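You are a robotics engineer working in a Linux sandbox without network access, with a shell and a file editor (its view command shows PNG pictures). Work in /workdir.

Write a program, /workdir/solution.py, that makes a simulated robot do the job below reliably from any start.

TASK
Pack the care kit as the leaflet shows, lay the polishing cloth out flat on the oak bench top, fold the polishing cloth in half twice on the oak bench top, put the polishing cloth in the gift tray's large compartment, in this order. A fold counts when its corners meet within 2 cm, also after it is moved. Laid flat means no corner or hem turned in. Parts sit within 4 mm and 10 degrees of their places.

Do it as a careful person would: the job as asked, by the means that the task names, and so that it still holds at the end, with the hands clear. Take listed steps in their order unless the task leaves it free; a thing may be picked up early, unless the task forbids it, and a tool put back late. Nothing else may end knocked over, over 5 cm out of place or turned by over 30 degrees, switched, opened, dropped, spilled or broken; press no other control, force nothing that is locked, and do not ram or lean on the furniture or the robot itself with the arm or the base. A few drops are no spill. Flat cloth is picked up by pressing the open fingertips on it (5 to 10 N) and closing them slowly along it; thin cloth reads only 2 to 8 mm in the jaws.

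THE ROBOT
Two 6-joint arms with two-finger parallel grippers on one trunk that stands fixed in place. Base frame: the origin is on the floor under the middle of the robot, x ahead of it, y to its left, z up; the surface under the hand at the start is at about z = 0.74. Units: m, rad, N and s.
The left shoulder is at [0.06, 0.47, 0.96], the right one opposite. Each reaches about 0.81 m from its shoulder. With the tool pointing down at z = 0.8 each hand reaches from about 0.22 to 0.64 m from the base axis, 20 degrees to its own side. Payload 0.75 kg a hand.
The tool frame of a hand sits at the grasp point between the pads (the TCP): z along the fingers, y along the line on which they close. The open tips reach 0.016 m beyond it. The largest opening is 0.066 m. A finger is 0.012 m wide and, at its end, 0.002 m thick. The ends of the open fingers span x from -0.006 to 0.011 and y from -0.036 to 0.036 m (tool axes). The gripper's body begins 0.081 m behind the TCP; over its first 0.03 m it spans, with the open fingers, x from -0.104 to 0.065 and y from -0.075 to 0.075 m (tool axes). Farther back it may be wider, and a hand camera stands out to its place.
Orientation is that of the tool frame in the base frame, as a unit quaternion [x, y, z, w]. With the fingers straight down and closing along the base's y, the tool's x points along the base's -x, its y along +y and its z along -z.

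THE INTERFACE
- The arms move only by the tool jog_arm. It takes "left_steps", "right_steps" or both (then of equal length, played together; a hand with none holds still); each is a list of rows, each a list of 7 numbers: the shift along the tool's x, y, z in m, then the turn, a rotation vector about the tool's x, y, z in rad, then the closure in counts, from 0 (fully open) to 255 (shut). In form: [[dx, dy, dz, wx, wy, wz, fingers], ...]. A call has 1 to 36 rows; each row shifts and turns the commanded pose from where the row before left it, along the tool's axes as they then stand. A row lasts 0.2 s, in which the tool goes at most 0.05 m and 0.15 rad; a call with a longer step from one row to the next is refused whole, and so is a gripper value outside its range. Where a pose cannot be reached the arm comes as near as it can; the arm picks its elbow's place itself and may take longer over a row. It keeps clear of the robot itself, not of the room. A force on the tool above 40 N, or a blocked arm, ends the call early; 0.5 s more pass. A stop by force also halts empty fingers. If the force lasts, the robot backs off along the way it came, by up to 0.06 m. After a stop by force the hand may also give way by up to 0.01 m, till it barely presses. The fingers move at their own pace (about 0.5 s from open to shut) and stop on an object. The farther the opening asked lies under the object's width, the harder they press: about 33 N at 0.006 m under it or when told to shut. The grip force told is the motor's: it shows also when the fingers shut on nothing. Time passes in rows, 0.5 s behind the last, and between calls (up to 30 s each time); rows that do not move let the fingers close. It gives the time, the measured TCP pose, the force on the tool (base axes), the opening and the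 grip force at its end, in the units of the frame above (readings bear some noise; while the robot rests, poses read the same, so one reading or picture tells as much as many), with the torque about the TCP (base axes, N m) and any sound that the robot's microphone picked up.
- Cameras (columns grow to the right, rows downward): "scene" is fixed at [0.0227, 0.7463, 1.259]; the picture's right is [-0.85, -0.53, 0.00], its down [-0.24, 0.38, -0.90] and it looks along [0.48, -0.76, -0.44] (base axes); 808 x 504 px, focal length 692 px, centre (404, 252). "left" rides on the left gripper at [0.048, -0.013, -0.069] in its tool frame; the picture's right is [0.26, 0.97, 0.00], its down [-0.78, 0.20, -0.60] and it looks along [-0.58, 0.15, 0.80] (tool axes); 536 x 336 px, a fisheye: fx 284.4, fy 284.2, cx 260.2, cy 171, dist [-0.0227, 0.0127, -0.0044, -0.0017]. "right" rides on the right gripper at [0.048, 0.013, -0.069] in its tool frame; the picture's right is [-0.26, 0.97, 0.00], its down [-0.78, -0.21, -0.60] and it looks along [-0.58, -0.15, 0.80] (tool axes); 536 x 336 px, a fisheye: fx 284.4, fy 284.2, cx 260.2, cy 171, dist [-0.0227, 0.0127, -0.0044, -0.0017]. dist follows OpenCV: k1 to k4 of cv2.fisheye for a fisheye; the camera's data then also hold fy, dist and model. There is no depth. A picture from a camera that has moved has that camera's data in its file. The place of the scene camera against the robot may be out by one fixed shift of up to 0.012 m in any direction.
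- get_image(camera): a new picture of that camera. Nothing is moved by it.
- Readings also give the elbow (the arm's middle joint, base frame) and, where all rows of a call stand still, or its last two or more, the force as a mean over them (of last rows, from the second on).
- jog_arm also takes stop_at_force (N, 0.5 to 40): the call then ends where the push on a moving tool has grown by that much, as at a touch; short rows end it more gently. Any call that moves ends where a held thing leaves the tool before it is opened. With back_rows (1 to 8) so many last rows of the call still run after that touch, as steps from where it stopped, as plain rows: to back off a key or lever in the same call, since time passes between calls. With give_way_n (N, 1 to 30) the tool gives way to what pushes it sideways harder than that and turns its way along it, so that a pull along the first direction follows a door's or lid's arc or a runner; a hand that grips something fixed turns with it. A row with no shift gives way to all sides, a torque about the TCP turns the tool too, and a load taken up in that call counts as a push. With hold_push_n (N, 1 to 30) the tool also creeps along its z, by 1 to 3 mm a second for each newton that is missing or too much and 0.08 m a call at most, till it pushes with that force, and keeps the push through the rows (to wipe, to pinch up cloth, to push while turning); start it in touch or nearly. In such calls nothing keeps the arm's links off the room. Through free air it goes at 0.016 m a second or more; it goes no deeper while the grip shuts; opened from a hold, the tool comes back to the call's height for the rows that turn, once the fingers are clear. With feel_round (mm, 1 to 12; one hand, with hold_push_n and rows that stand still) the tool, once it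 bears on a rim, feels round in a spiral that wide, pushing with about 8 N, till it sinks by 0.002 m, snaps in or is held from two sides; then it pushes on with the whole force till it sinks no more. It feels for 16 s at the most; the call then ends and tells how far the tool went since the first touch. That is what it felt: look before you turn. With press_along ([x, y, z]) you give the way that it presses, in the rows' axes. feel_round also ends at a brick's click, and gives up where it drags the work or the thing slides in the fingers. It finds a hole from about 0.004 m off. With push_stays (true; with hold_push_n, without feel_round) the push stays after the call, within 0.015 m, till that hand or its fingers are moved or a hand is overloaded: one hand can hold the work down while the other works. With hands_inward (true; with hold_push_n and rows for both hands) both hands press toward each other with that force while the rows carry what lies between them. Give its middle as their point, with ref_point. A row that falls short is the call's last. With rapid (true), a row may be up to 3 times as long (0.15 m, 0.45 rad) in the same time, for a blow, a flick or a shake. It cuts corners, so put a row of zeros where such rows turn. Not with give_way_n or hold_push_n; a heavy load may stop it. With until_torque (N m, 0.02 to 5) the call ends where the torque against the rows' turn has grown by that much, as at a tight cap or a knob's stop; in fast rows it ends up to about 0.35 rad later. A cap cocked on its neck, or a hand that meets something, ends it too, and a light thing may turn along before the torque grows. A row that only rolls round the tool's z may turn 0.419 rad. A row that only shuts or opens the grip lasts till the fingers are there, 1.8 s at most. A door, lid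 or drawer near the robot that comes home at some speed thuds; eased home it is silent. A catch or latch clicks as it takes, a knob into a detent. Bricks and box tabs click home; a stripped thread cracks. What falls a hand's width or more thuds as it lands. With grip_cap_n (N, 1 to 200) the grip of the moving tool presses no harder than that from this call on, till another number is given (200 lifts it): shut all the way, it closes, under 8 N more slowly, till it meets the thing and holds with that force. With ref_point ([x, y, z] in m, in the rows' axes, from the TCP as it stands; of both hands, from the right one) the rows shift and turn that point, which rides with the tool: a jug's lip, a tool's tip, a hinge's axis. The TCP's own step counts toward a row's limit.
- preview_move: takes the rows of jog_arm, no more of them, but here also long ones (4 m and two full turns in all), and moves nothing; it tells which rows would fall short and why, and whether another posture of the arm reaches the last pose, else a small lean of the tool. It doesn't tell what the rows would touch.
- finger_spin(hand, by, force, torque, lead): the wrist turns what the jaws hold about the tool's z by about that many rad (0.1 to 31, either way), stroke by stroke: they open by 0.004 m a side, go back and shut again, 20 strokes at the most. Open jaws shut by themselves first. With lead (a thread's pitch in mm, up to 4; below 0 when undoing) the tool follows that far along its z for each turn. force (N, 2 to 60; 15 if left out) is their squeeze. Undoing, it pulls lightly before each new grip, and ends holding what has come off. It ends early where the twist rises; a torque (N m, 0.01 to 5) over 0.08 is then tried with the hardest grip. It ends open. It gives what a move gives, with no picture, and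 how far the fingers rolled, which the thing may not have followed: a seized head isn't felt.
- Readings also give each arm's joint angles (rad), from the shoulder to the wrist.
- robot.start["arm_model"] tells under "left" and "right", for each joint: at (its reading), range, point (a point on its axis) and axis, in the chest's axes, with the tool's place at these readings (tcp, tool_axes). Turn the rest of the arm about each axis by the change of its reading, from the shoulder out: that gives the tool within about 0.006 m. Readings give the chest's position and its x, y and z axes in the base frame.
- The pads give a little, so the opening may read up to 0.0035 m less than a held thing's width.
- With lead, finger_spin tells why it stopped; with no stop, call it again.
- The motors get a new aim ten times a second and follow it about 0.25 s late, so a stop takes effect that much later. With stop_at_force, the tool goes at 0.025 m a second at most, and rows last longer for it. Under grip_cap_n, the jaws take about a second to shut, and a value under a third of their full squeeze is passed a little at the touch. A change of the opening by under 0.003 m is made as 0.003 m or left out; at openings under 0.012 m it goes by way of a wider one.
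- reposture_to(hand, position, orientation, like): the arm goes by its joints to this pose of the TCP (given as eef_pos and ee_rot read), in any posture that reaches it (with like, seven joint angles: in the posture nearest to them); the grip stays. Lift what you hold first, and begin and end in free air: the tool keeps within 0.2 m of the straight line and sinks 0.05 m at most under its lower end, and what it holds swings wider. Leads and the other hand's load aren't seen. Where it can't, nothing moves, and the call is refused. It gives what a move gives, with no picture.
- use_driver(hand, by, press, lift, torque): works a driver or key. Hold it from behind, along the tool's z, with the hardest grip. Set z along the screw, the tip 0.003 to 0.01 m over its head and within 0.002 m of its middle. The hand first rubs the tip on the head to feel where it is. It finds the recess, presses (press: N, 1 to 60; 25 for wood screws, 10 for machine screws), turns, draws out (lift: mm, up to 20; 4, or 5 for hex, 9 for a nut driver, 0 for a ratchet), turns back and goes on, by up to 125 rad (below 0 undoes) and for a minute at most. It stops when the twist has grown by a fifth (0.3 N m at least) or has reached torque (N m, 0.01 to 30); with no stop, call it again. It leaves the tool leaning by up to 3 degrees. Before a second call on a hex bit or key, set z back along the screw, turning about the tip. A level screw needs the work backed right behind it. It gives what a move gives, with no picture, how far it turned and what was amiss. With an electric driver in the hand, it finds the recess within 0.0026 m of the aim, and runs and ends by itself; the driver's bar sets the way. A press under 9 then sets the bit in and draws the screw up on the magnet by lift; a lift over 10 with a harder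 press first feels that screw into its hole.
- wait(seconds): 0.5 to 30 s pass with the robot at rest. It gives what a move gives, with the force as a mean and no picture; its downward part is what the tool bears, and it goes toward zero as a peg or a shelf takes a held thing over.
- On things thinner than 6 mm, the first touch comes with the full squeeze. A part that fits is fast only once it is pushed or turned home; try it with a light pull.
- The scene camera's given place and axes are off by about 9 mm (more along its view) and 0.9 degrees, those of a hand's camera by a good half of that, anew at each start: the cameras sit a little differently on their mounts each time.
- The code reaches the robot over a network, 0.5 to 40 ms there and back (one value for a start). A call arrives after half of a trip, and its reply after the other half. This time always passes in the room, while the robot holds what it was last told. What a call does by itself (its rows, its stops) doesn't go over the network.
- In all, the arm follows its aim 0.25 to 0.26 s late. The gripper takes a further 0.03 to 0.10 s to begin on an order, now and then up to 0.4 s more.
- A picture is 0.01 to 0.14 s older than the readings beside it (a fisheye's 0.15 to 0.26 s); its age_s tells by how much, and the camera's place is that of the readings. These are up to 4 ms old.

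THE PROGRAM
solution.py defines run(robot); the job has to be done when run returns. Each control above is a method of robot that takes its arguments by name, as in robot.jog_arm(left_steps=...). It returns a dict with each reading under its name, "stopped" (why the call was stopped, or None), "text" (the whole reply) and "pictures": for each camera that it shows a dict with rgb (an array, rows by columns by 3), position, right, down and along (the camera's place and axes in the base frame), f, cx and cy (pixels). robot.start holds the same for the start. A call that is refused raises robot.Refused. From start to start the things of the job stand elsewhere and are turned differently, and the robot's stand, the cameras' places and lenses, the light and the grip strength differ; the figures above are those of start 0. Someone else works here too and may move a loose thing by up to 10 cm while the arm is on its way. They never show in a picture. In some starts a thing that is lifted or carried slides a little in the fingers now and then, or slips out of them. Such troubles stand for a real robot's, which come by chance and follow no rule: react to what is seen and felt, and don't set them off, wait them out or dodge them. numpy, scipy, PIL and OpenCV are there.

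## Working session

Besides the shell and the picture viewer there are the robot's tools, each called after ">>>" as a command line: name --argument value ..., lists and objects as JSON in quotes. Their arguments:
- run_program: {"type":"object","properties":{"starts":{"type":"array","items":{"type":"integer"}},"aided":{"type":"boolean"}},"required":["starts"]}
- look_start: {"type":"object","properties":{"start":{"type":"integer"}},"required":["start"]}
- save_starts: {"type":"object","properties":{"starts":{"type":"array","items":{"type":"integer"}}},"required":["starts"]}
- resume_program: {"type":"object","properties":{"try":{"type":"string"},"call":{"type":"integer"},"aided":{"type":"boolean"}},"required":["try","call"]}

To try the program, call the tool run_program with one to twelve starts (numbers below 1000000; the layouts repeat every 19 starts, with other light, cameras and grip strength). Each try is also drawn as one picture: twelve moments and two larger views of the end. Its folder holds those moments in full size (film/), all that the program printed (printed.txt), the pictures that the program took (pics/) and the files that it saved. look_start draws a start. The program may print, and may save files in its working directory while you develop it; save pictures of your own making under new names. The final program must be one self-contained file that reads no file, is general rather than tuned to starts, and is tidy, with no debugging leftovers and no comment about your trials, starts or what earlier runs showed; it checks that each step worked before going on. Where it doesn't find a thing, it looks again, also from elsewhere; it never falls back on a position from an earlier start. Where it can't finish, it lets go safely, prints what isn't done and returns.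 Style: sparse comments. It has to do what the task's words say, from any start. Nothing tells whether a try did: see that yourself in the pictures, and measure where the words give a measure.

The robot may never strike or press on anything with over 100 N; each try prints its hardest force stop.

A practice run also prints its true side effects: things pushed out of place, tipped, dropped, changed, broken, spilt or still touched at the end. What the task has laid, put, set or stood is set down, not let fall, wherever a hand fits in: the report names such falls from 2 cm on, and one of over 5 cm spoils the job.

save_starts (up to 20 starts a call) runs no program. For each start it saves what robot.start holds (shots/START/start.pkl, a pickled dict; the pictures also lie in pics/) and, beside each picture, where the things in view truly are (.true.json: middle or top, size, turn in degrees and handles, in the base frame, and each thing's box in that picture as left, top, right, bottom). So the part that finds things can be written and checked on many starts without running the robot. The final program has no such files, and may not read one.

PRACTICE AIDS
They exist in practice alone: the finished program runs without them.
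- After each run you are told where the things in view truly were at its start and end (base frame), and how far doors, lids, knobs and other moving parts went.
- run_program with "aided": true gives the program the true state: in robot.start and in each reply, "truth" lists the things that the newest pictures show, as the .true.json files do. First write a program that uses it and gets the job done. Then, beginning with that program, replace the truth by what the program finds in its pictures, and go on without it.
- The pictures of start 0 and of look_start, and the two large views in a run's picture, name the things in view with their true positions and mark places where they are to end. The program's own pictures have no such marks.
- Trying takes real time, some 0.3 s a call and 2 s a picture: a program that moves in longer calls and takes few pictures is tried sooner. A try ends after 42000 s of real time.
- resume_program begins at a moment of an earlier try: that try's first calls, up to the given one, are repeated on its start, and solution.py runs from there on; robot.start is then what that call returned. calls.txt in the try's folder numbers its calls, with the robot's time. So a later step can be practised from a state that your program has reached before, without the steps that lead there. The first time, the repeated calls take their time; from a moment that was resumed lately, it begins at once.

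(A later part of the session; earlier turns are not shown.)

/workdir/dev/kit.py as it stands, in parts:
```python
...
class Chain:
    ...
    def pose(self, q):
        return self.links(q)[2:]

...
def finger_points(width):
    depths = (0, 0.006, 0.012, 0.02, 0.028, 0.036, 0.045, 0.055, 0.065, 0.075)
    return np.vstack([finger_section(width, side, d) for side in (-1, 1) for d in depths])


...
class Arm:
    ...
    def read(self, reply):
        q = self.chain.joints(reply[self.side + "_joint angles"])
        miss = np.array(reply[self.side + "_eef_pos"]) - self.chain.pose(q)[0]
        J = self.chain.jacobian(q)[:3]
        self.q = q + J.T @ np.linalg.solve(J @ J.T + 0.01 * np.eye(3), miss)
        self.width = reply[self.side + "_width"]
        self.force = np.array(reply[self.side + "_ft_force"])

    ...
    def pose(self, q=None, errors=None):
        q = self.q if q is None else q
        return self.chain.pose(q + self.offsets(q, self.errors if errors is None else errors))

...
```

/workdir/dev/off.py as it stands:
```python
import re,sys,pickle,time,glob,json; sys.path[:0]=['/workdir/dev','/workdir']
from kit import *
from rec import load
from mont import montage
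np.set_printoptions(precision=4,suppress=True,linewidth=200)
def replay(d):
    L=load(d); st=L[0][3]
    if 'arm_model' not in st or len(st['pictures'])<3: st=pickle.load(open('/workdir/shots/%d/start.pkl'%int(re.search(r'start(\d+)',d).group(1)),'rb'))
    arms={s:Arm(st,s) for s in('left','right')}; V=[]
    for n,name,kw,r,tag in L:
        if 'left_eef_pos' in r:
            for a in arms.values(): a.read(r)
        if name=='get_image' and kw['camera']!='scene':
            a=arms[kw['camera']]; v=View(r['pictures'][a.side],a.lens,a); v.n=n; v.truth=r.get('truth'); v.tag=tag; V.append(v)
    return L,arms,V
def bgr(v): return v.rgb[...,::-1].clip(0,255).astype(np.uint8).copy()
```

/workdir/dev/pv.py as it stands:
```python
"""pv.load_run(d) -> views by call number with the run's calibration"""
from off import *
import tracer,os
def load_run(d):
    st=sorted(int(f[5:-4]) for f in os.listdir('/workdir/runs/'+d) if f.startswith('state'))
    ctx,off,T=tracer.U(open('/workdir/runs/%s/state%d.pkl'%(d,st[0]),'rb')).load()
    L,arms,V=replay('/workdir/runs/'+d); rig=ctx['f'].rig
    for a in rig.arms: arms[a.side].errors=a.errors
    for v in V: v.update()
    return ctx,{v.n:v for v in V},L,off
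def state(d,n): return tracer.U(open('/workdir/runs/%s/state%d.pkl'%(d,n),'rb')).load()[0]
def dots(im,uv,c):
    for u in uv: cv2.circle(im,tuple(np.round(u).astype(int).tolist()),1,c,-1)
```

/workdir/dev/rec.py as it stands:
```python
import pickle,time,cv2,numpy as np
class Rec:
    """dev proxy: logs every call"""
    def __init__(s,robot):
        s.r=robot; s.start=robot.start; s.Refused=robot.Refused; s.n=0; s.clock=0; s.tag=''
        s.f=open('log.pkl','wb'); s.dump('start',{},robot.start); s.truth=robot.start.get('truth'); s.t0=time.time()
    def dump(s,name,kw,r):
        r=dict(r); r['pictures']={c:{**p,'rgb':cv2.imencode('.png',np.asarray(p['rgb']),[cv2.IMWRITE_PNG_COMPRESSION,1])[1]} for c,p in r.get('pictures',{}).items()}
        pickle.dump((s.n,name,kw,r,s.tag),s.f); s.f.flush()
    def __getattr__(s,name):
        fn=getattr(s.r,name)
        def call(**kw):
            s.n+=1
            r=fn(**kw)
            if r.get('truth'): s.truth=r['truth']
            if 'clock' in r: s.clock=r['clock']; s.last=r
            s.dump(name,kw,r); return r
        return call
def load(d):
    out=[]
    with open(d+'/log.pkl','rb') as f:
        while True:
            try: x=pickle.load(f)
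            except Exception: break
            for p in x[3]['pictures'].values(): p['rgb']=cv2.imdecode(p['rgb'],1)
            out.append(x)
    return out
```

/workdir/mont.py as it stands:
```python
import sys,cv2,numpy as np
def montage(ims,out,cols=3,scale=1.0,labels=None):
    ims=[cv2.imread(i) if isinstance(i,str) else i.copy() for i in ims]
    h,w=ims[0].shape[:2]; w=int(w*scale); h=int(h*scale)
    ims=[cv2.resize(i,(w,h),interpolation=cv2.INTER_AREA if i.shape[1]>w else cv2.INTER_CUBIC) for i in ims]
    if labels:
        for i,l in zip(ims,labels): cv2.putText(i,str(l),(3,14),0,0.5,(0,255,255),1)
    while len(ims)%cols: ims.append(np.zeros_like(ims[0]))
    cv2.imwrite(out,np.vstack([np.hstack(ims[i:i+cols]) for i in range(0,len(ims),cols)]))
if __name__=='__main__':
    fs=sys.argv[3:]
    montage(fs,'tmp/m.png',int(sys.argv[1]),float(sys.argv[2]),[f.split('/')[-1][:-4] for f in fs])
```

```bash
cd /workdir && cut -c1-150 runs/048_start2/log.txt | head -110
```

```text
  46   73   locate@40 buffing block [306, 240, 31] t0.7 w65.9/65.9 T[305, 242, 31] t0
  46   73     plan kind 0 lean 52 slant 52 held [15, 0, 14]
  53   87   take@46   w20.7/65.9 T[306, 242, 63] t1
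  55   98    bring@53   w20.7/65.9 T[518, 39, 59] t2
  57   98      miss [-1.3  4.5 32.2] rot [1.6 1.5 0. ] dheld [-0.  -0.  -0.4] 1.1 dtray [0. 0. 0.]
  58   99        at [ 0.7  2.6 21.5] [-0. -1.  6.] insert
  59  100        at [ 0.7  2.1 21.4] [ 4. -7. -4.] insert
  60  100        at [-1.  -0.9 21. ] [ 10. -12.  -7.] insert
  61  101        at [-2.1  0.2 20.8] [  9. -14.  -8.] insert
  62  102        at [-0.3 -0.2 23.6] [-1.  1. -7.] insert
  64  102      miss [-0.7  0.9 21.7] rot [0.  0.6 0.3] dheld [1.5 1.1 1. ] 0.7 dtray [0. 0. 0.]
  65  103        at [ 0.6 -0.5 24.9] [  8. -11.  -8.] insert
  66  103        at [ 0.5  0.3 26.3] [ 10. -16.  -8.] insert
  67  104        at [ 0.6 -1.7 26.7] [-2.  2.  0.] insert
  68  105        at [ 0.4 -0.1 26.4] [-6.  9.  2.] insert
  69  106        at [ 0.3 -0.1 26.3] [-1.  1.  1.] insert
  70  107        at [ 0.2  0.6 16.5] [-9. 12.  4.] insert
  71  107        at [ 1.   0.3 13.2] [-7. 10.  5.] insert
  72  108        at [ 0.8 -0.2  2.5] [-9. 11.  5.] insert
  74  117    release@72   w33.1/65.9 T[520, 32, 28] t0
  74  117   insert@53   w33.1/65.9 T[520, 32, 28] t0
  76  117   confirm@74 buffing block True w33.1/65.9 T[520, 32, 28] t0
  76  117  advance@40 buffing block True w33.1/65.9 T[520, 32, 28] t0
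  83  126   locate@77 polish stick [353, 349, 12] t89.1 w65.9/65.9 T[352, 351, 10] t90
  83  126     plan kind 0 lean 38 slant 52 held [16, 0, 19]
  89  135   take@83 RAISED Stopped('stopped in row 1 (left hand): the force on the tool passed its limit at 45 N (the readings are from a
  89  135  advance@76 RAISED Stopped('stopped in row 1 (left hand): the force on the tool passed its limit at 45 N (the readings are from a
  91  138  release@89   w50.7/65.9 T[352, 351, 10] t90
  97  146   locate@91 gem wash bottle [563, 263, 49] t0.8 w65.5/65.9 T[562, 265, 46] t0
  97  146     plan kind 0 lean 18 slant 17 held [5, 0, 8]
 104  160   take@97   w28.5/65.9 T[560, 266, 67] t1
 106  167    bring@104   w28.5/64.4 T[531, 98, 73] t1
 108  167      miss [ 9.6 22.2 35.1] rot [-0.6 -1.  -0. ] dheld [6.4 0.2 0.6] 1.6 dtray [0. 0. 0.]
 109  168        at [ 9.2 22.6 33.6] [-6. 16.  3.] insert
 110  168        at [ 9.2 22.6 33.6] [-5. 15.  2.] insert
 111  169        at [ 9.2 22.6 33.6] [-5. 16.  3.] insert
 112  170        at [ 9.2 22.6 33.6] [-4. 16.  2.] insert
 113  171        at [ 9.2 22.6 33.6] [-5. 16.  3.] insert
 115  171      miss [ 9.9 22.8 32.2] rot [-0.2 -0.1 -0. ] dheld [-0.5  0.8  1.6] 0.9 dtray [0. 0. 0.]
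 116  171        at [ 7.8 24.8 27.8] [19. -3. -4.] insert
 117  172        at [ 7.7 24.8 27.8] [18. -2. -4.] insert
 118  173        at [ 7.7 24.8 27.8] [18. -1. -3.] insert
 119  173        at [ 7.7 24.8 27.8] [18. -2. -4.] insert
 120  174        at [ 7.7 24.8 27.8] [17. -2. -3.] insert
 122  174      miss [ 7.7 24.7 27.7] rot [-0.3 -0.1 -0. ] dheld [ 0.  -0.   0.2] 0.1 dtray [0. 0. 0.]
 123  175        at [ 7.6 26.6 27.8] [20. -3. -4.] insert
 124  176        at [ 7.6 26.7 27.8] [19. -2. -5.] insert
 125  176        at [ 7.7 26.7 27.8] [20. -3. -4.] insert
 126  177        at [ 7.7 26.7 27.8] [19. -3. -4.] insert
 127  178        at [ 7.7 26.7 27.8] [19. -3. -4.] insert
 129  178      miss [ 7.5 26.9 28.9] rot [-0.4 -1.2  0. ] dheld [ 0.5 -0.1 -1.3] 0.9 dtray [0. 0. 0.]
 130  179        at [ 5.6 27.5 31.5] [-14.  24.  -6.] insert
 131  179        at [ 5.5 27.5 31.9] [-13.  25.  -6.] insert
 132  180        at [ 5.5 27.5 31.9] [-14.  25.  -6.] insert
 133  181        at [ 5.5 27.4 31.9] [-15.  24.  -6.] insert
 134  181        at [ 5.5 27.4 31.9] [-14.  24.  -6.] insert
 136  181      miss [ 5.3 27.6 32.2] rot [ 0.1 -0.5 -0. ] dheld [ 0.2 -0.2 -0.4] 0.3 dtray [0. 0. 0.]
 137  182        at [ 5.  26.3 32.9] [-12.  22.  -5.] insert
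 138  183        at [ 5.3 25.9 33. ] [-2. 15. -3.] insert
 139  184        at [ 5.4 25.9 33. ] [-2. 14. -4.] insert
 140  184        at [ 5.4 25.9 33. ] [-3. 15. -4.] insert
 141  185        at [ 5.4 25.9 33. ] [-2. 14. -4.] insert
 143  185      miss [ 5.4 25.9 33.3] rot [-0.7 -0.5  0. ] dheld [ 0.1  0.1 -0.3] 0.3 dtray [0. 0. 0.]
 144  186        at [ 5.5 25.9 33.3] [-2. 16. -4.] insert
 145  187        at [ 5.5 25.9 33.3] [-2. 15. -4.] insert
 146  187        at [ 5.5 25.9 33.3] [-3. 14. -4.] insert
 147  188        at [ 5.5 25.9 33.3] [-3. 14. -4.] insert
 148  189        at [ 5.5 25.9 33.3] [-2. 15. -4.] insert
 150  189      miss [ 5.9 25.7 32.2] rot [-0.5  0.  -0. ] dheld [-0.5  0.2  1.2] 0.6 dtray [0. 0. 0.]
 151  190        at [ 6.1 24.7 31. ] [22. -4. -9.] insert
 152  190        at [ 5.7 25.  31. ] [22. -5. -9.] insert
 153  191        at [ 5.7 25.  31. ] [21. -6. -9.] insert
 154  192        at [ 5.7 25.  31. ] [21. -4. -9.] insert
 155  192        at [ 5.7 25.  31. ] [21. -5. -8.] insert
 157  192      miss [ 5.5 25.2 32. ] rot [-1.5 -0.9 -0. ] dheld [ 0.4 -0.  -1.1] 0.6 dtray [0. 0. 0.]
 158  193        at [ 5.5 25.2 32. ] [ 19.  -3. -10.] insert
 159  194        at [ 5.5 25.2 32. ] [19. -3. -9.] insert
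 160  195        at [ 5.5 25.2 32. ] [19. -4. -8.] insert
 161  195        at [ 5.6 25.2 32. ] [19. -3. -9.] insert
 162  196        at [ 5.6 25.2 32. ] [19. -3. -8.] insert
 164  196      miss [ 5.7 25.1 31.7] rot [-1.1 -0.9 -0. ] dheld [-0.2 -0.2  0.4] 0.3 dtray [0. 0. 0.]
 165  197        at [ 3.2 24.4 31.3] [ 30. -15. -14.] insert
 166  198        at [ 2.9 24.7 31.4] [ 21.  -5. -14.] insert
 167  198        at [ 2.9 24.7 31.4] [ 20.  -5. -14.] insert
 168  199        at [ 2.9 24.7 31.4] [ 21.  -5. -14.] insert
 169  200        at [ 2.9 24.7 31.4] [ 20.  -4. -14.] insert
 169  200   insert@104 RAISED Trouble('the gem wash bottle does not go into its pocket')
 169  200  advance@91 RAISED Trouble('the gem wash bottle does not go into its pocket')
 170  201     stopped stopped in row 4 (left hand): the force on the tool passed its limit at 40 N (the readings are from 
 170  201  set_down@169 RAISED Stopped('stopped in row 4 (left hand): the force on the tool passed its limit at 40 N (the readings are from a
 177  212   locate@171 silver dip jar [405, 239, 35] t0.3 w65.9/65.9 T[404, 240, 32] t0
 177  212     plan kind 0 lean 9 slant 9 held [6, 0, 21]
 186  226   take@177   w42.9/65.9 T[404, 239, 62] t0
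 188  232    bring@186   w42.9/65.9 T[516, 131, 56] t2
 190  232      miss [-3.   2.3 35.2] rot [ 0.4  0.7 -0. ] dheld [0. 0. 0.] 0.0 dtray [0. 0. 0.]
 194  238    find_tray@190   w42.9/65.9 T[516, 131, 56] t2
 196  242    bring@194   w42.9/65.9 T[518, 130, 57] t2
 198  242      miss [-3.6  3.7 28.4] rot [1.4 3.7 0. ] dheld [3.  0.5 6.8] 3.2 dtray [0. 0. 0.]
 199  244        at [-1.1  0.9 20.8] [ 18. -13.  -4.] insert
 200  244        at [ 0.3 -0.7 24.7] [ 16. -12.  -5.] insert
 201  245        at [-0.2 -1.  24.6] [ 17. -14.  -6.] insert
 202  246        at [-0.7  0.3 24.1] [ 18. -14.  -6.] insert
 203  246        at [ 0.3  1.  25. ] [-8.  6.  0.] insert
 205  246      miss [-0.   1.3 24.8] rot [ 0.2 -0.   0. ] dheld [ 0.4 -0.2  0.1] 0.2 dtray [0. 0. 0.]
 206  247        at [ 2.6 -1.  27.7] [-13.   9.  -1.] insert
 207  248        at [ 0.1  0.7 24.2] [ 5. -4.  2.] insert
 208  249        at [-0.4 -0.1 26.2] [-13.  11.  -1.] insert
 209  249        at [ 0.1 -0.8 25.3] [ 5. -3.  3.] insert
 210  250        at [-0.4 -0.3 24.1] [ 4. -4.  4.] insert
 211  251        at [-1.3  0.5 14.1] [ 3. -2.  4.] insert
```

```bash
cd /workdir && cat > dev/show.py <<'E'
"""show.py run cols scale n n n ... : pictures of calls"""
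from off import *
L=load('/workdir/runs/'+sys.argv[1]); N=list(map(int,sys.argv[4:])); ims=[];lab=[]
for n,name,kw,r,tag in L:
    if n in N:
        for c,p in r['pictures'].items(): ims.append(p['rgb'][...,::-1].copy()); lab.append('%d %s'%(n,c))
        if not r['pictures']: print(n,name,{k:v for k,v in kw.items() if 'steps' not in k},r['stopped'],r['left_eef_pos'],r['left_joint angles'],r['left_ft_force'],r['right_eef_pos'],r['right_joint angles'],r['right_ft_force'],r['text'].split('chest axes')[-1][55:400])
if ims: montage(ims,'/workdir/tmp/m.png',int(sys.argv[2]),float(sys.argv[3]),lab)
E
cd dev; python3 show.py 048_start2 3 1 85 86 87 88 89 105 106 107 108 189 190; sed -n '110,200p' ../runs/048_start2/log.txt | grep -v "  at " | cut -c1-150
```

```text
86 jog_arm {} None [0.3422, 0.3843, 0.7728] [-0.129, 0.4, 0.0, 2.391, 1.114, 0.742, 0.283] [-6.5, 0.9, 6.0] [0.5033, -0.2567, 0.8885] [0.449, 0.251, 0.0, 2.08, -0.08, 0.016, 1.21] [1.4, -0.1, 3.5] 
87 jog_arm {} None [0.3437, 0.3716, 0.7551] [-0.082, 0.466, 0.0, 2.384, 1.218, 0.705, 0.204] [-13.2, 10.2, 21.9] [0.5033, -0.2566, 0.8885] [0.449, 0.251, 0.0, 2.08, -0.08, 0.016, 1.21] [1.0, 0.7, 2.9] , 0.0, 1.0]]
88 jog_arm {} None [0.3443, 0.3713, 0.755] [-0.082, 0.466, 0.0, 2.384, 1.223, 0.703, 0.197] [-15.3, 17.3, 30.7] [0.5033, -0.2566, 0.8885] [0.449, 0.251, 0.0, 2.08, -0.082, 0.016, 1.21] [1.8, 1.0, 4.0] 1.0]]
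89 jog_arm {} stopped in row 1 (left hand): the force on the tool passed its limit at 45 N (the readings are from after the stop); the commanded pose is now the measured one [0.3436, 0.3713, 0.7549] [-0.082, 0.468, 0.0, 2.384, 1.218, 0.705, 0.208] [-2.3, 1.1, 3.1] [0.5034, -0.2567, 0.8887] [0.449, 0.251, 0.0, 2.08, -0.087, 0.016, 1.213] [1.7, 0.9, 1.0] 001, -0.0001, 1.0]]
stops so far: 1, the hardest at 45 N
stopped in row 1 (left hand): the force on the tool passed its limit at 45 N (the readings are from after the stop); the commanded pose is now the measured one
105 jog_arm {} None [0.5195, 0.0767, 0.8254] [0.717, 0.848, 0.0, 1.052, -0.037, 0.956, -0.157] [-5.2, 4.6, 2.8] [0.5034, -0.2566, 0.8887] [0.449, 0.251, 0.0, 2.08, -0.087, 0.016, 1.213] [2.6, 0.6, 1.8] tops so far: 1, the hardest at 45 N
106 jog_arm {} None [0.5333, 0.0931, 0.8247] [0.682, 0.85, 0.0, 1.052, -0.035, 0.953, -0.115] [2.6, 10.4, 2.2] [0.5814, -0.0007, 0.9648] [0.833, 0.754, 0.0, 1.063, -0.873, 0.473, 0.826] [-11.9, -28.6, 3.0] tops so far: 1, the hardest at 45 N
 215  256    release@213   w55.0/65.9 T[521, 127, 29] t0
 215  256   insert@186   w55.0/65.9 T[521, 127, 29] t0
 217  256   confirm@215 silver dip jar True w55.0/65.9 T[521, 127, 29] t0
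 217  256  advance@170 silver dip jar True w55.0/65.9 T[521, 127, 29] t0
 224  267   locate@218 rouge stick [508, 263, 43] t0.9 w65.9/65.9 T[507, 265, 40] t0
 224  267     plan kind 1 lean 9 slant 9 held [7, 0, 28]
 232  279   take@224   w18.3/65.9 T[506, 265, 68] t0
 236  286    release@234   w30.0/65.9 T[478, 430, 32] t0
 236  286   set_down@232   w30.0/65.9 T[478, 430, 32] t0
 236  286  advance@217 rouge stick False w30.0/65.9 T[478, 430, 32] t0
 242  293   locate@236 rouge stick [479, 428, 35] t0.5 w65.9/65.9 T[478, 430, 32] t0
 242  293     plan kind 1 lean 9 slant 9 held [7, 0, 28]
 249  306   take@242   w18.3/65.9 T[478, 430, 62] t0
 253  312    release@251   w30.4/65.9 T[477, 430, 32] t0
 253  312   set_down@249   w30.4/65.9 T[477, 430, 32] t0
 253  312  advance@236 rouge stick False w30.4/65.9 T[477, 430, 32] t0
 259  320   locate@253 rouge stick [478, 428, 35] t0.8 w65.5/65.9 T[477, 430, 32] t0
 259  320     plan kind 1 lean 9 slant 9 held [7, 0, 28]
 269  335   take@259   w18.7/65.9 T[479, 429, 62] t1
 273  341    release@271   w30.0/65.9 T[474, 429, 32] t0
 273  341   set_down@269   w30.0/65.9 T[474, 429, 32] t0
 273  341  advance@253 rouge stick False w30.0/65.9 T[474, 429, 32] t0
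 279  348   locate@273 rouge stick [476, 427, 34] t0.5 w65.9/65.9 T[474, 429, 32] t0
 279  348     plan kind 1 lean 9 slant 9 held [7, 0, 28]
 286  360   take@279   w18.3/65.9 T[474, 429, 62] t0
 290  366    release@288   w30.0/65.9 T[477, 429, 32] t0
 290  366   set_down@286   w30.0/65.9 T[477, 429, 32] t0
 290  366  advance@273 rouge stick False w30.0/65.9 T[477, 429, 32] t0
 296  373   locate@290 rouge stick [478, 428, 35] t0.5 w65.9/65.9 T[477, 429, 32] t0
 296  373     plan kind 1 lean 9 slant 9 held [7, 0, 28]
 305  388   take@296   w18.7/65.9 T[478, 428, 63] t2
 309  393    release@307   w28.5/65.9 T[480, 429, 32] t0
 309  393   set_down@305   w28.5/65.9 T[480, 429, 32] t0
 309  393  advance@290 rouge stick False w28.5/65.9 T[480, 429, 32] t0
 309  393  advance@309 RAISED RuntimeError('cap')
 309  393  EXC RuntimeError('cap') [('run', 38), ('pack', 1483), ('adv', 10)]
```

View /workdir/tmp/m.png

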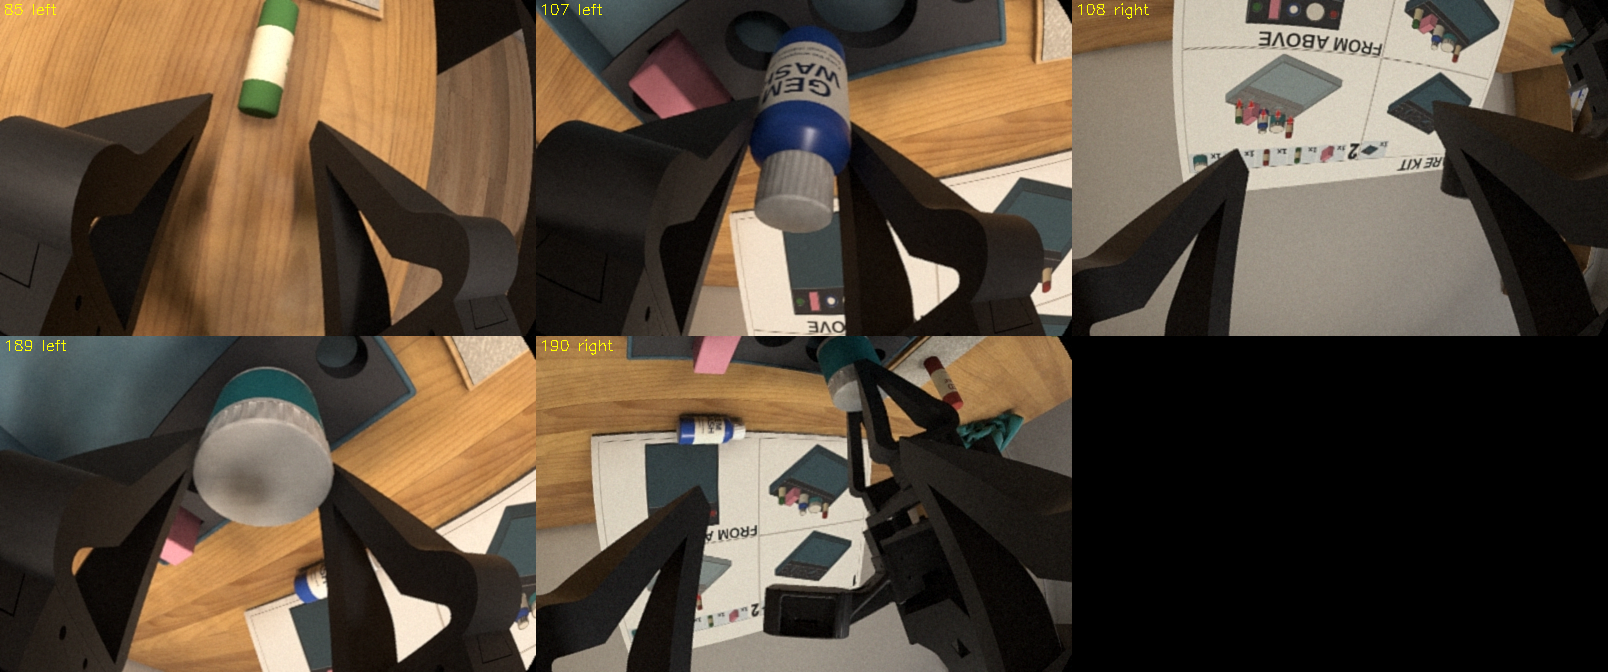

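```bash
cd /workdir/dev; python3 show.py 048_start2 3 1 55 77 | cut -c1-700; python3 - <<'E'
from pv import *
for d,n0 in (('048_start2',87),('046_start13',161)):
    ctx,V,L,off=load_run(d); arm=ctx['pk'].arm; rig=ctx['pk'].rig
    for n,name,kw,r,tag in L[n0-1:n0+3]:
        arm.read(r); p,R=arm.pose(); print(n,((p+finger_points(round(arm.width,3))@R.T)[:,2].min()-.74).round(4),((p+HAND_BODY@R.T)[:,2].min()-.74).round(4),R[2].round(2),arm.force,r['left_ft_torque'],rig.gap(p+HAND_BODY@R.T,('bench',)))
E
```

```text
55 jog_arm {} None [0.5158, 0.0286, 0.8206] [0.983, 0.922, 0.0, 1.187, -1.168, 0.819, 1.611] [1.2, -3.0, 4.4] [0.5048, -0.2594, 0.8887] [0.443, 0.251, 0.0, 2.079, -0.087, 0.016, 1.204] [3.1, 0.7, 5.9] 
77 jog_arm {} None [0.4753, 0.0254, 0.8177] [1.052, 0.862, 0.0, 1.346, -1.281, 0.826, 1.805] [9.4, -13.4, -7.0] [0.5035, -0.2568, 0.8886] [0.449, 0.251, 0.0, 2.08, -0.079, 0.016, 1.204] [1.8, 0.7, 4.2] 
86 0.0213 0.0511 [ 0.61 -0.12 -0.79] [-6.5  0.9  6. ] [-0.32, 0.17, -0.2] 0.09581653375453808
87 0.0033 0.0335 [ 0.6  -0.12 -0.79] [-13.2  10.2  21.9] [-0.17, 0.52, -0.4] 0.07848190113021729
88 0.0032 0.0334 [ 0.6  -0.12 -0.79] [-15.3  17.3  30.7] [-0.11, 0.85, -0.57] 0.0781956263239982
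89 0.0032 0.0332 [ 0.6  -0.12 -0.79] [-2.3  1.1  3.1] [0.31, 0.11, 0.1] 0.07815858933346187
160 0.0222 0.0527 [ 0.6   0.1  -0.79] [5.2 1.  3.8] [-0.19, 0.19, -0.12] 0.097565448297805
161 0.0038 0.0345 [ 0.6   0.1  -0.79] [-1.1  9.  16.5] [-0.15, -0.06, -0.02] 0.07636434120714587
162 0.0036 0.0341 [ 0.6   0.09 -0.79] [-1.5 12.8 22.4] [-0.13, -0.15, 0.12] 0.07552444900340217
163 0.0035 0.0338 [ 0.6   0.09 -0.79] [-0.7 19.4 29.4] [-0.11, -0.34, 0.26] 0.07511479266880285
```

```bash
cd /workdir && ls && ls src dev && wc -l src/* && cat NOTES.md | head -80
```

```text
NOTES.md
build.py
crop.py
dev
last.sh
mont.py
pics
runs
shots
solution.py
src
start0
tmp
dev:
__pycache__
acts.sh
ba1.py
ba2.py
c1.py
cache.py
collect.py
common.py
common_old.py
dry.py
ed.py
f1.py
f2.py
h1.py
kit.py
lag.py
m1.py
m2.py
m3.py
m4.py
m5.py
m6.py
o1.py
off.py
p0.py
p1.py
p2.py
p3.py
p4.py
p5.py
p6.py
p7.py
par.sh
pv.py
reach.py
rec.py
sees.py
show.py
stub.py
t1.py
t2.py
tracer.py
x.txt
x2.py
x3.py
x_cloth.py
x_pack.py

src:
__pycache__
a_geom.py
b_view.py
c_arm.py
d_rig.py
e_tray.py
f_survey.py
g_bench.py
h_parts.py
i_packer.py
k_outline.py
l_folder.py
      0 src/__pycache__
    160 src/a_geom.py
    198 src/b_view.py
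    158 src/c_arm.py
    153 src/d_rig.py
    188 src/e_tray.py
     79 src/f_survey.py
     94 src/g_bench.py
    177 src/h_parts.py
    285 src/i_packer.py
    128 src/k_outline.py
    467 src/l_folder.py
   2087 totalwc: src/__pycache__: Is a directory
```

```bash
cd /workdir && cat src/c_arm.py src/d_rig.py
```

```text
class Trouble(Exception):
    """A step cannot go on as planned."""


def shell(low, high, step=0.014):
    """Points on the edges of a box and on its face toward the fingertips."""
    axes = [np.linspace(a, b, math.ceil((b - a) / step) + 1) for a, b in zip(low, high)]
    points = np.array(list(itertools.product(*axes)))
    outer = np.isclose(points, low) | np.isclose(points, high)
    return points[(outer.sum(1) >= 2) | np.isclose(points[:, 2], high[2])]


HAND_BODY = np.vstack([shell((-0.022, -0.075, -0.108), (0.024, 0.075, -0.081)),
                       shell((-0.104, -0.022, -0.138), (-0.06, 0.022, -0.101)),
                       shell((0.035, -0.025, -0.1), (0.065, 0.025, -0.073)),
                       shell((-0.022, -0.03, -0.2), (0.022, 0.03, -0.125), 0.03)])
HAND_BALLS = np.array([[0, y, z] for y in (-0.055, -0.02, 0.02, 0.055) for z in (-0.095, -0.055)]
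                      + [[0, -0.02, -0.012], [0, 0.02, -0.012], [-0.08, 0, -0.118], [-0.04, 0, -0.12],
                         [0.045, 0, -0.085], [0, 0, -0.135], [0, 0, -0.17]])
TIPS = np.array([0.0035, 0.0, TIP])


@functools.lru_cache(maxsize=None)
def finger_points(width):
    depths = (0, 0.006, 0.012, 0.02, 0.028, 0.036, 0.045, 0.055, 0.065, 0.075)
    return np.vstack([finger_section(width, side, d) for side in (-1, 1) for d in depths])


def tip_pose(xy, height, R):
    """The tool's pose with its fingertips at a height over a place on the bench."""
    return at(xy, BENCH_Z + height + 0.005 * abs(R[2, 0])) - R @ TIPS, R


class Arm:
    """One arm and its camera. `errors` holds joint offsets, joint sag, and the camera's shift and turn."""
    SPREAD = np.array([0.03, 0.015, 0.015, 0.06, 0.03, 0.02] + [0.002, 0.002, 0.002] + [0.005] * 3 + [0.006] * 3)
    LAG = np.array([0.0015, 0.017, 0.007, 0.002, 0.0035, 0.002])

    def __init__(self, start, side):
        self.side = side
        self.chain = Chain(start["arm_model"][side], np.array(start["chest position"]))
        self.outward = math.copysign(1.0, self.chain.shoulder[1])
        self.errors = np.zeros(len(self.SPREAD))
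        self.read(start)
        self.rest()
        self.opening, self.load = OPEN, np.zeros((0, 3))
        picture, (p, R) = start["pictures"][side], self.chain.pose(self.q)
        axes = np.column_stack([picture[k] for k in ("right", "down", "along")])
        self.nominal_mount = R.T @ (picture["position"] - p), Rotation.from_matrix(R.T @ axes).as_matrix()
        self.lens, self.gains = Lens(picture), np.ones(3, np.float32)

    def read(self, reply):
        q = self.chain.joints(reply[self.side + "_joint angles"])
        miss = np.array(reply[self.side + "_eef_pos"]) - self.chain.pose(q)[0]
        J = self.chain.jacobian(q)[:3]
        self.q = q + J.T @ np.linalg.solve(J @ J.T + 0.01 * np.eye(3), miss)
        self.width = reply[self.side + "_width"]
        self.force = np.array(reply[self.side + "_ft_force"])

    def rest(self):
        """Takes the measured pose as the commanded one."""
        self.goal, self.lead, self.command = self.q.copy(), np.zeros(6), self.chain.pose(self.q)

    def offsets(self, q, errors):
        bend = np.array([0, math.sin(q[1] + self.chain.crook), math.sin(q[1] + q[2]) - 1, math.sin(q[3]), 0, 0])
        return errors[:6] + bend * np.r_[0, errors[6:9], 0, 0]

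    def pose(self, q=None, errors=None):
        q = self.q if q is None else q
        return self.chain.pose(q + self.offsets(q, self.errors if errors is None else errors))

    def aim(self):
        return self.pose(self.goal)

    def solve(self, p, R, near=None, slack=0.0):
        q = self.chain.solve(p, R, near, slack)
        return None if q is None else q - self.offsets(q, self.errors)

    def leaning(self, p, R, slack=0.012):
        """R, leant away from the shoulder as little as brings the place p into reach."""
        axis = unit(np.cross(at(p - self.chain.shoulder, 0), UP))
        for lean in np.arange(0, 1.3, 0.02):
            leant = rot(axis * lean) @ R
            if self.chain.solve(p, leant, None, slack) is not None:
                return leant
        return R

    def track(self, poses, q=None, pieces=12):
        """Joint angles along straight lines through the poses, or None where the arm cannot follow."""
        q, track = self.goal if q is None else q, []
        p0, R0 = self.pose(q)
        for p, R in poses:
            turn = rotvec(R0.T @ R)
            for t in np.arange(1, pieces + 1) / pieces:
                before, q = q, self.solve(p0 + t * (p - p0), R0 @ rot(turn * t), q)
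                if q is None or np.abs(q - before).max() > 1.2:
                    return None
                track.append(q)
            p0, R0 = p, R
        return track

    def tips(self):
        p, R = self.pose()
        return p + R @ TIPS

    def upright(self, share=1.0):
        """The tool's orientation with a share of its lean taken out."""
        R = self.aim()[1]
        return blend(R, swing(R[:, 2], -UP) @ R, share)

    def balls(self, q):
        """The middles of balls of 0.035 m radius that cover the arm and the hand."""
        points, _, p, R = self.chain.links(q + self.offsets(q, self.errors))
        return np.vstack([np.linspace(points[1], points[2], 6)[2:], np.linspace(points[2], points[3], 9)[1:],
                          p + HAND_BALLS @ R.T])

    def mount(self, errors=None):
        e = self.errors if errors is None else errors
        return self.nominal_mount[0] + e[9:12], rot(e[12:15]) @ self.nominal_mount[1]

    def camera(self, q, errors=None):
        (p, R), (m, M) = self.pose(q, errors), self.mount(errors)
        return p + R @ m, R @ M

    def clear_pixels(self, width):
        """The part of the hand camera's picture that its own fingers leave free."""
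        clear = (self.lens.grid[..., 2] > 0.5).astype(np.uint8)
        clear[[0, -1]] = clear[:, [0, -1]] = 0
        m, M = self.mount()
        for side in (-1, 1):
            tip, middle, back = (finger_section(width, side, d) for d in (0.0, 0.046, 0.075))
            bulge = np.array([[0, 0, 0], [0, side * 0.014, 0]] * 2)
            for solid in (np.vstack([tip, middle]), np.vstack([middle + bulge, back + bulge * 0.3])):
                t = np.linspace(0, 1, 6)[:, None, None, None]
                points = (solid[:, None] * t + solid[None] * (1 - t)).reshape(-1, 3)
                hull = cv2.convexHull(np.round(self.lens.pixels((points - m) @ M)).astype(np.int32))
                cv2.fillConvexPoly(clear, hull, 0)
        return cv2.erode(clear, disc(2))

    def facing(self, target, distance, R, ray=(-0.3, 0.0, 0.95)):
        """The tool's place from which its camera has the target ahead of the fingertips."""
        return np.asarray(target, float) - R @ (unit(ray) * distance + self.mount()[0])

    def row(self, q, opening):
        """The jog row to joint angles q; it leads each joint by what its friction holds back."""
        change = np.clip(self.lead + 10 * (q - self.goal), -self.LAG, self.LAG) - self.lead
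        p0, R0 = self.command
        for share in (1.0, 0.5, 0.2, 0.0):
            p1, R1 = self.chain.pose(q + self.lead + share * change)
            if norm(p1 - p0) < 0.049:
                break
        shift, turn = R0.T @ (p1 - p0), rotvec(R0.T @ R1)
        shift, turn = shift / max(1.0, norm(shift) / 0.0495), turn / max(1.0, norm(turn) / 0.148)
        self.goal, self.lead, self.opening = q, self.lead + share * change, opening
        self.command = p0 + R0 @ shift, R0 @ rot(turn)
        return [*map(float, shift), *map(float, turn), round(255 * (1 - opening / OPEN))]


class Stopped(Trouble):
    """The robot ended a move early."""


class Rig:
    """Both arms and the cameras."""

    def __init__(self, robot):
        self.robot = robot
        self.left, self.right = self.arms = Arm(robot.start, "left"), Arm(robot.start, "right")
        self.scene_lens = Lens(robot.start["pictures"]["scene"])
        self.room = {"bench": [Solid((0.7, 0, BENCH_Z - 0.1), np.eye(3), (0.6, 1.0, 0.1))],
                     "trunk": [Solid((0, 0, 0.7), np.eye(3), (0.17, 0.6, 0.135))]}

    def other(self, arm):
        return self.right if arm is self.left else self.left

    def look(self, arm=None):
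        name = arm.side if arm else "scene"
        return View(self.robot.get_image(camera=name)["pictures"][name], arm.lens if arm else self.scene_lens, arm)

    def play(self, rows, trust=0.5, **options):
        """Runs jog rows; `trust` is how much of the miss at the end is put down to the commanded pose."""
        for i in range(0, len(next(iter(rows.values()))), 36):
            try:
                reply = self.robot.jog_arm(**{a.side + "_steps": r[i:i + 36] for a, r in rows.items()}, **options)
            except self.robot.Refused as refusal:
                reply = dict(self.robot.wait(seconds=0.5), stopped=str(refusal))
            for arm in self.arms:
                arm.read(reply)
            if reply["stopped"]:
                for arm in rows:
                    arm.rest()
                raise Stopped(reply["stopped"])
        for arm in rows:
            arm.command = arm.chain.pose(arm.goal + arm.lead + trust * (arm.q - arm.goal))

    def follow(self, tracks, speed=0.2, opening=None, still=0, **options):
        """Moves along tracks of joint angles, of one length for both arms, at a limited pace."""
        tracks = {a: np.vstack([a.goal] + list(t)) for a, t in tracks.items()}
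        cost = 1e-6
        for arm, track in tracks.items():
            poses = [arm.chain.pose(q) for q in track]
            cost = np.maximum(cost, [max(norm(b[0] - a[0]) / min(0.2 * speed, 0.042), norm(rotvec(a[1].T @ b[1])) / 0.12)
                                     for a, b in zip(poses, poses[1:])])
            cost = np.maximum(cost, np.abs(np.diff(track, axis=0)).max(1) / 0.14)
        clock = np.r_[0, np.cumsum(cost)]
        times = np.linspace(0, clock[-1], math.ceil(clock[-1]) + 1)[1:]
        if clock[-1] > 2 and speed > 0.05:
            times = np.r_[0.3 * times[0], times[:-1], clock[-1] - 0.3 * times[0], clock[-1]]
        rows = {}
        for arm, track in tracks.items():
            steps = np.column_stack([np.interp(times, clock, column) for column in track.T])
            width = arm.opening if opening is None else opening
            rows[arm] = [arm.row(q, width) for q in list(steps) + [steps[-1]] * still]
        self.play(rows, **options)

    def move(self, paths, speed=0.2, **options):
        """Moves tools in straight lines through lists of poses."""
        tracks = {arm: arm.track(poses) for arm, poses in paths.items()}
        if any(track is None for track in tracks.values()):
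            raise Trouble("a pose is out of reach")
        self.follow(tracks, speed, **options)

    def settle(self, arm, point=TIPS, within=0.0007, tries=4):
        """Works off what friction has left between the aim and the reading of a point of the tool."""
        for _ in range(tries):
            (p, R), (wanted, facing), goal = arm.pose(), arm.aim(), arm.goal
            if norm((wanted + facing @ point - p - R @ point) * (1, 1, 0.4)) < within:
                return
            pivots, axes, _, _ = arm.chain.links(arm.q)
            matters = np.linalg.norm(np.cross(axes, p + R @ point - pivots) * (1, 1, 0.4), axis=1) * np.abs(goal - arm.q) > within / 3
            arm.command = arm.chain.pose(arm.q + arm.lead)
            arm.lead = np.where(matters & (arm.lead * np.sign(goal - arm.q) < 0.8 * Arm.LAG), 0.8 * Arm.LAG * np.sign(goal - arm.q), arm.lead)
            self.play({arm: [arm.row(goal, arm.opening)]}, trust=0.0)

    def push(self, arm, rows, force, **options):
        """Runs rows while the tool bears down with a force."""
        with contextlib.suppress(Stopped):
            self.play({arm: rows}, trust=0, hold_push_n=force, press_along=(-arm.aim()[1][2]).tolist(), **options)
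            arm.goal = arm.q.copy()
            p, R = arm.chain.pose(arm.q + arm.lead)
            arm.command = p - 0.003 * UP, R

    def grip(self, arms, opening, rows=1, **options):
        steps = {a: [a.row(a.goal, w) for w in np.linspace(a.opening, opening, rows + 1)[1:]] for a in arms}
        self.play(steps, trust=0.0, **options)

    def gap(self, points, ignore=()):
        """The least distance from points to the known things in the room."""
        return min(solid.gaps(points).min() for name, solids in self.room.items() if name not in ignore
                   for solid in solids)

    def hand_gap(self, pose, opening, ignore=(), touch=()):
        """The room round a hand at a pose; its fingers alone may touch the things named in `touch`."""
        p, R = pose
        return min(self.gap(p + finger_points(round(opening, 3)) @ R.T, (*ignore, *touch)),
                   self.gap(p + HAND_BODY @ R.T, ignore) - 0.003)

    def arm_gap(self, arm, q, opening=None):
        (p, R), opening = arm.pose(q), arm.opening if opening is None else opening
        points = np.vstack([finger_points(round(opening, 3)), HAND_BODY, arm.load])
        return min(self.gap(p + points @ R.T), self.gap(arm.balls(q)[3:12]) - 0.03)

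    def apart(self, arm, q, other_q=None):
        other = self.other(arm)
        offsets = arm.balls(q)[:, None] - other.balls(other.goal if other_q is None else other_q)
        return float(np.linalg.norm(offsets, axis=-1).min()) - 0.07

    def route(self, arm, q, opening):
        """Joint angles by which the arm gets to q clear of the room and the other arm, or None."""
        def raised(q, z, pull):
            p, R = arm.pose(q)
            p = at(p - pull * unit(at(p - arm.chain.shoulder, 0)), max(z, p[2]))
            lifted = arm.solve(p, arm.leaning(p, R), q)
            return q if lifted is None or np.abs(lifted - q).max() > 1.2 else lifted

        def clear(way):
            track = np.vstack([np.linspace(a, b, int(np.abs((b - a) * [1, 1, 1, 0.4, 0.4, 0.2]).max() / 0.04) + 2)[1:]
                               for a, b in zip(way, way[1:])])
            for k in track:
                p = arm.pose(k)[0]
                need = min([0.018] + [gap - 0.002 + 0.1 * norm(p - place) for place, gap in ends])
                if self.arm_gap(arm, k, opening) < need or self.apart(arm, k) < between:
                    return None
            return track
        ends = [(arm.pose(k)[0], self.arm_gap(arm, k, opening)) for k in (arm.goal, q)]
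        between = min(0.015, self.apart(arm, arm.goal) - 0.003)
        for z, pull in ((0, 0), (0.84, 0), (0.87, 0), (0.9, 0), (0.93, 0), (0.96, 0.06), (0.87, 0.15), (1.05, 0.04), (1.05, 0.15)):
            track = clear([arm.goal, raised(arm.goal, z, pull), raised(q, z, pull), q] if z else [arm.goal, q])
            if track is not None:
                return track
        return None

    def go(self, arm, q, opening=None, speed=0.2, alone=True, **options):
        """Takes an arm through free air to joint angles q; if it works alone, the other one makes way."""
        if q is None:
            raise Trouble("a pose is out of reach")
        widest = max(arm.opening, opening or 0.0, arm.width)
        track = self.route(arm, q, widest)
        if track is None and alone:
            self.park(self.other(arm))
            track = self.route(arm, q, widest)
        if track is None:
            raise Trouble(f"there is no free way for the {arm.side} arm")
        self.follow({arm: track}, speed, opening, **options)

    def park(self, arm):
        q = arm.solve(arm.chain.shoulder + [0.27, -0.05 * arm.outward, 0.07], downward(0))
        if np.abs(q - arm.goal).max() > 0.1:
            self.go(arm, q, alone=False)
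```

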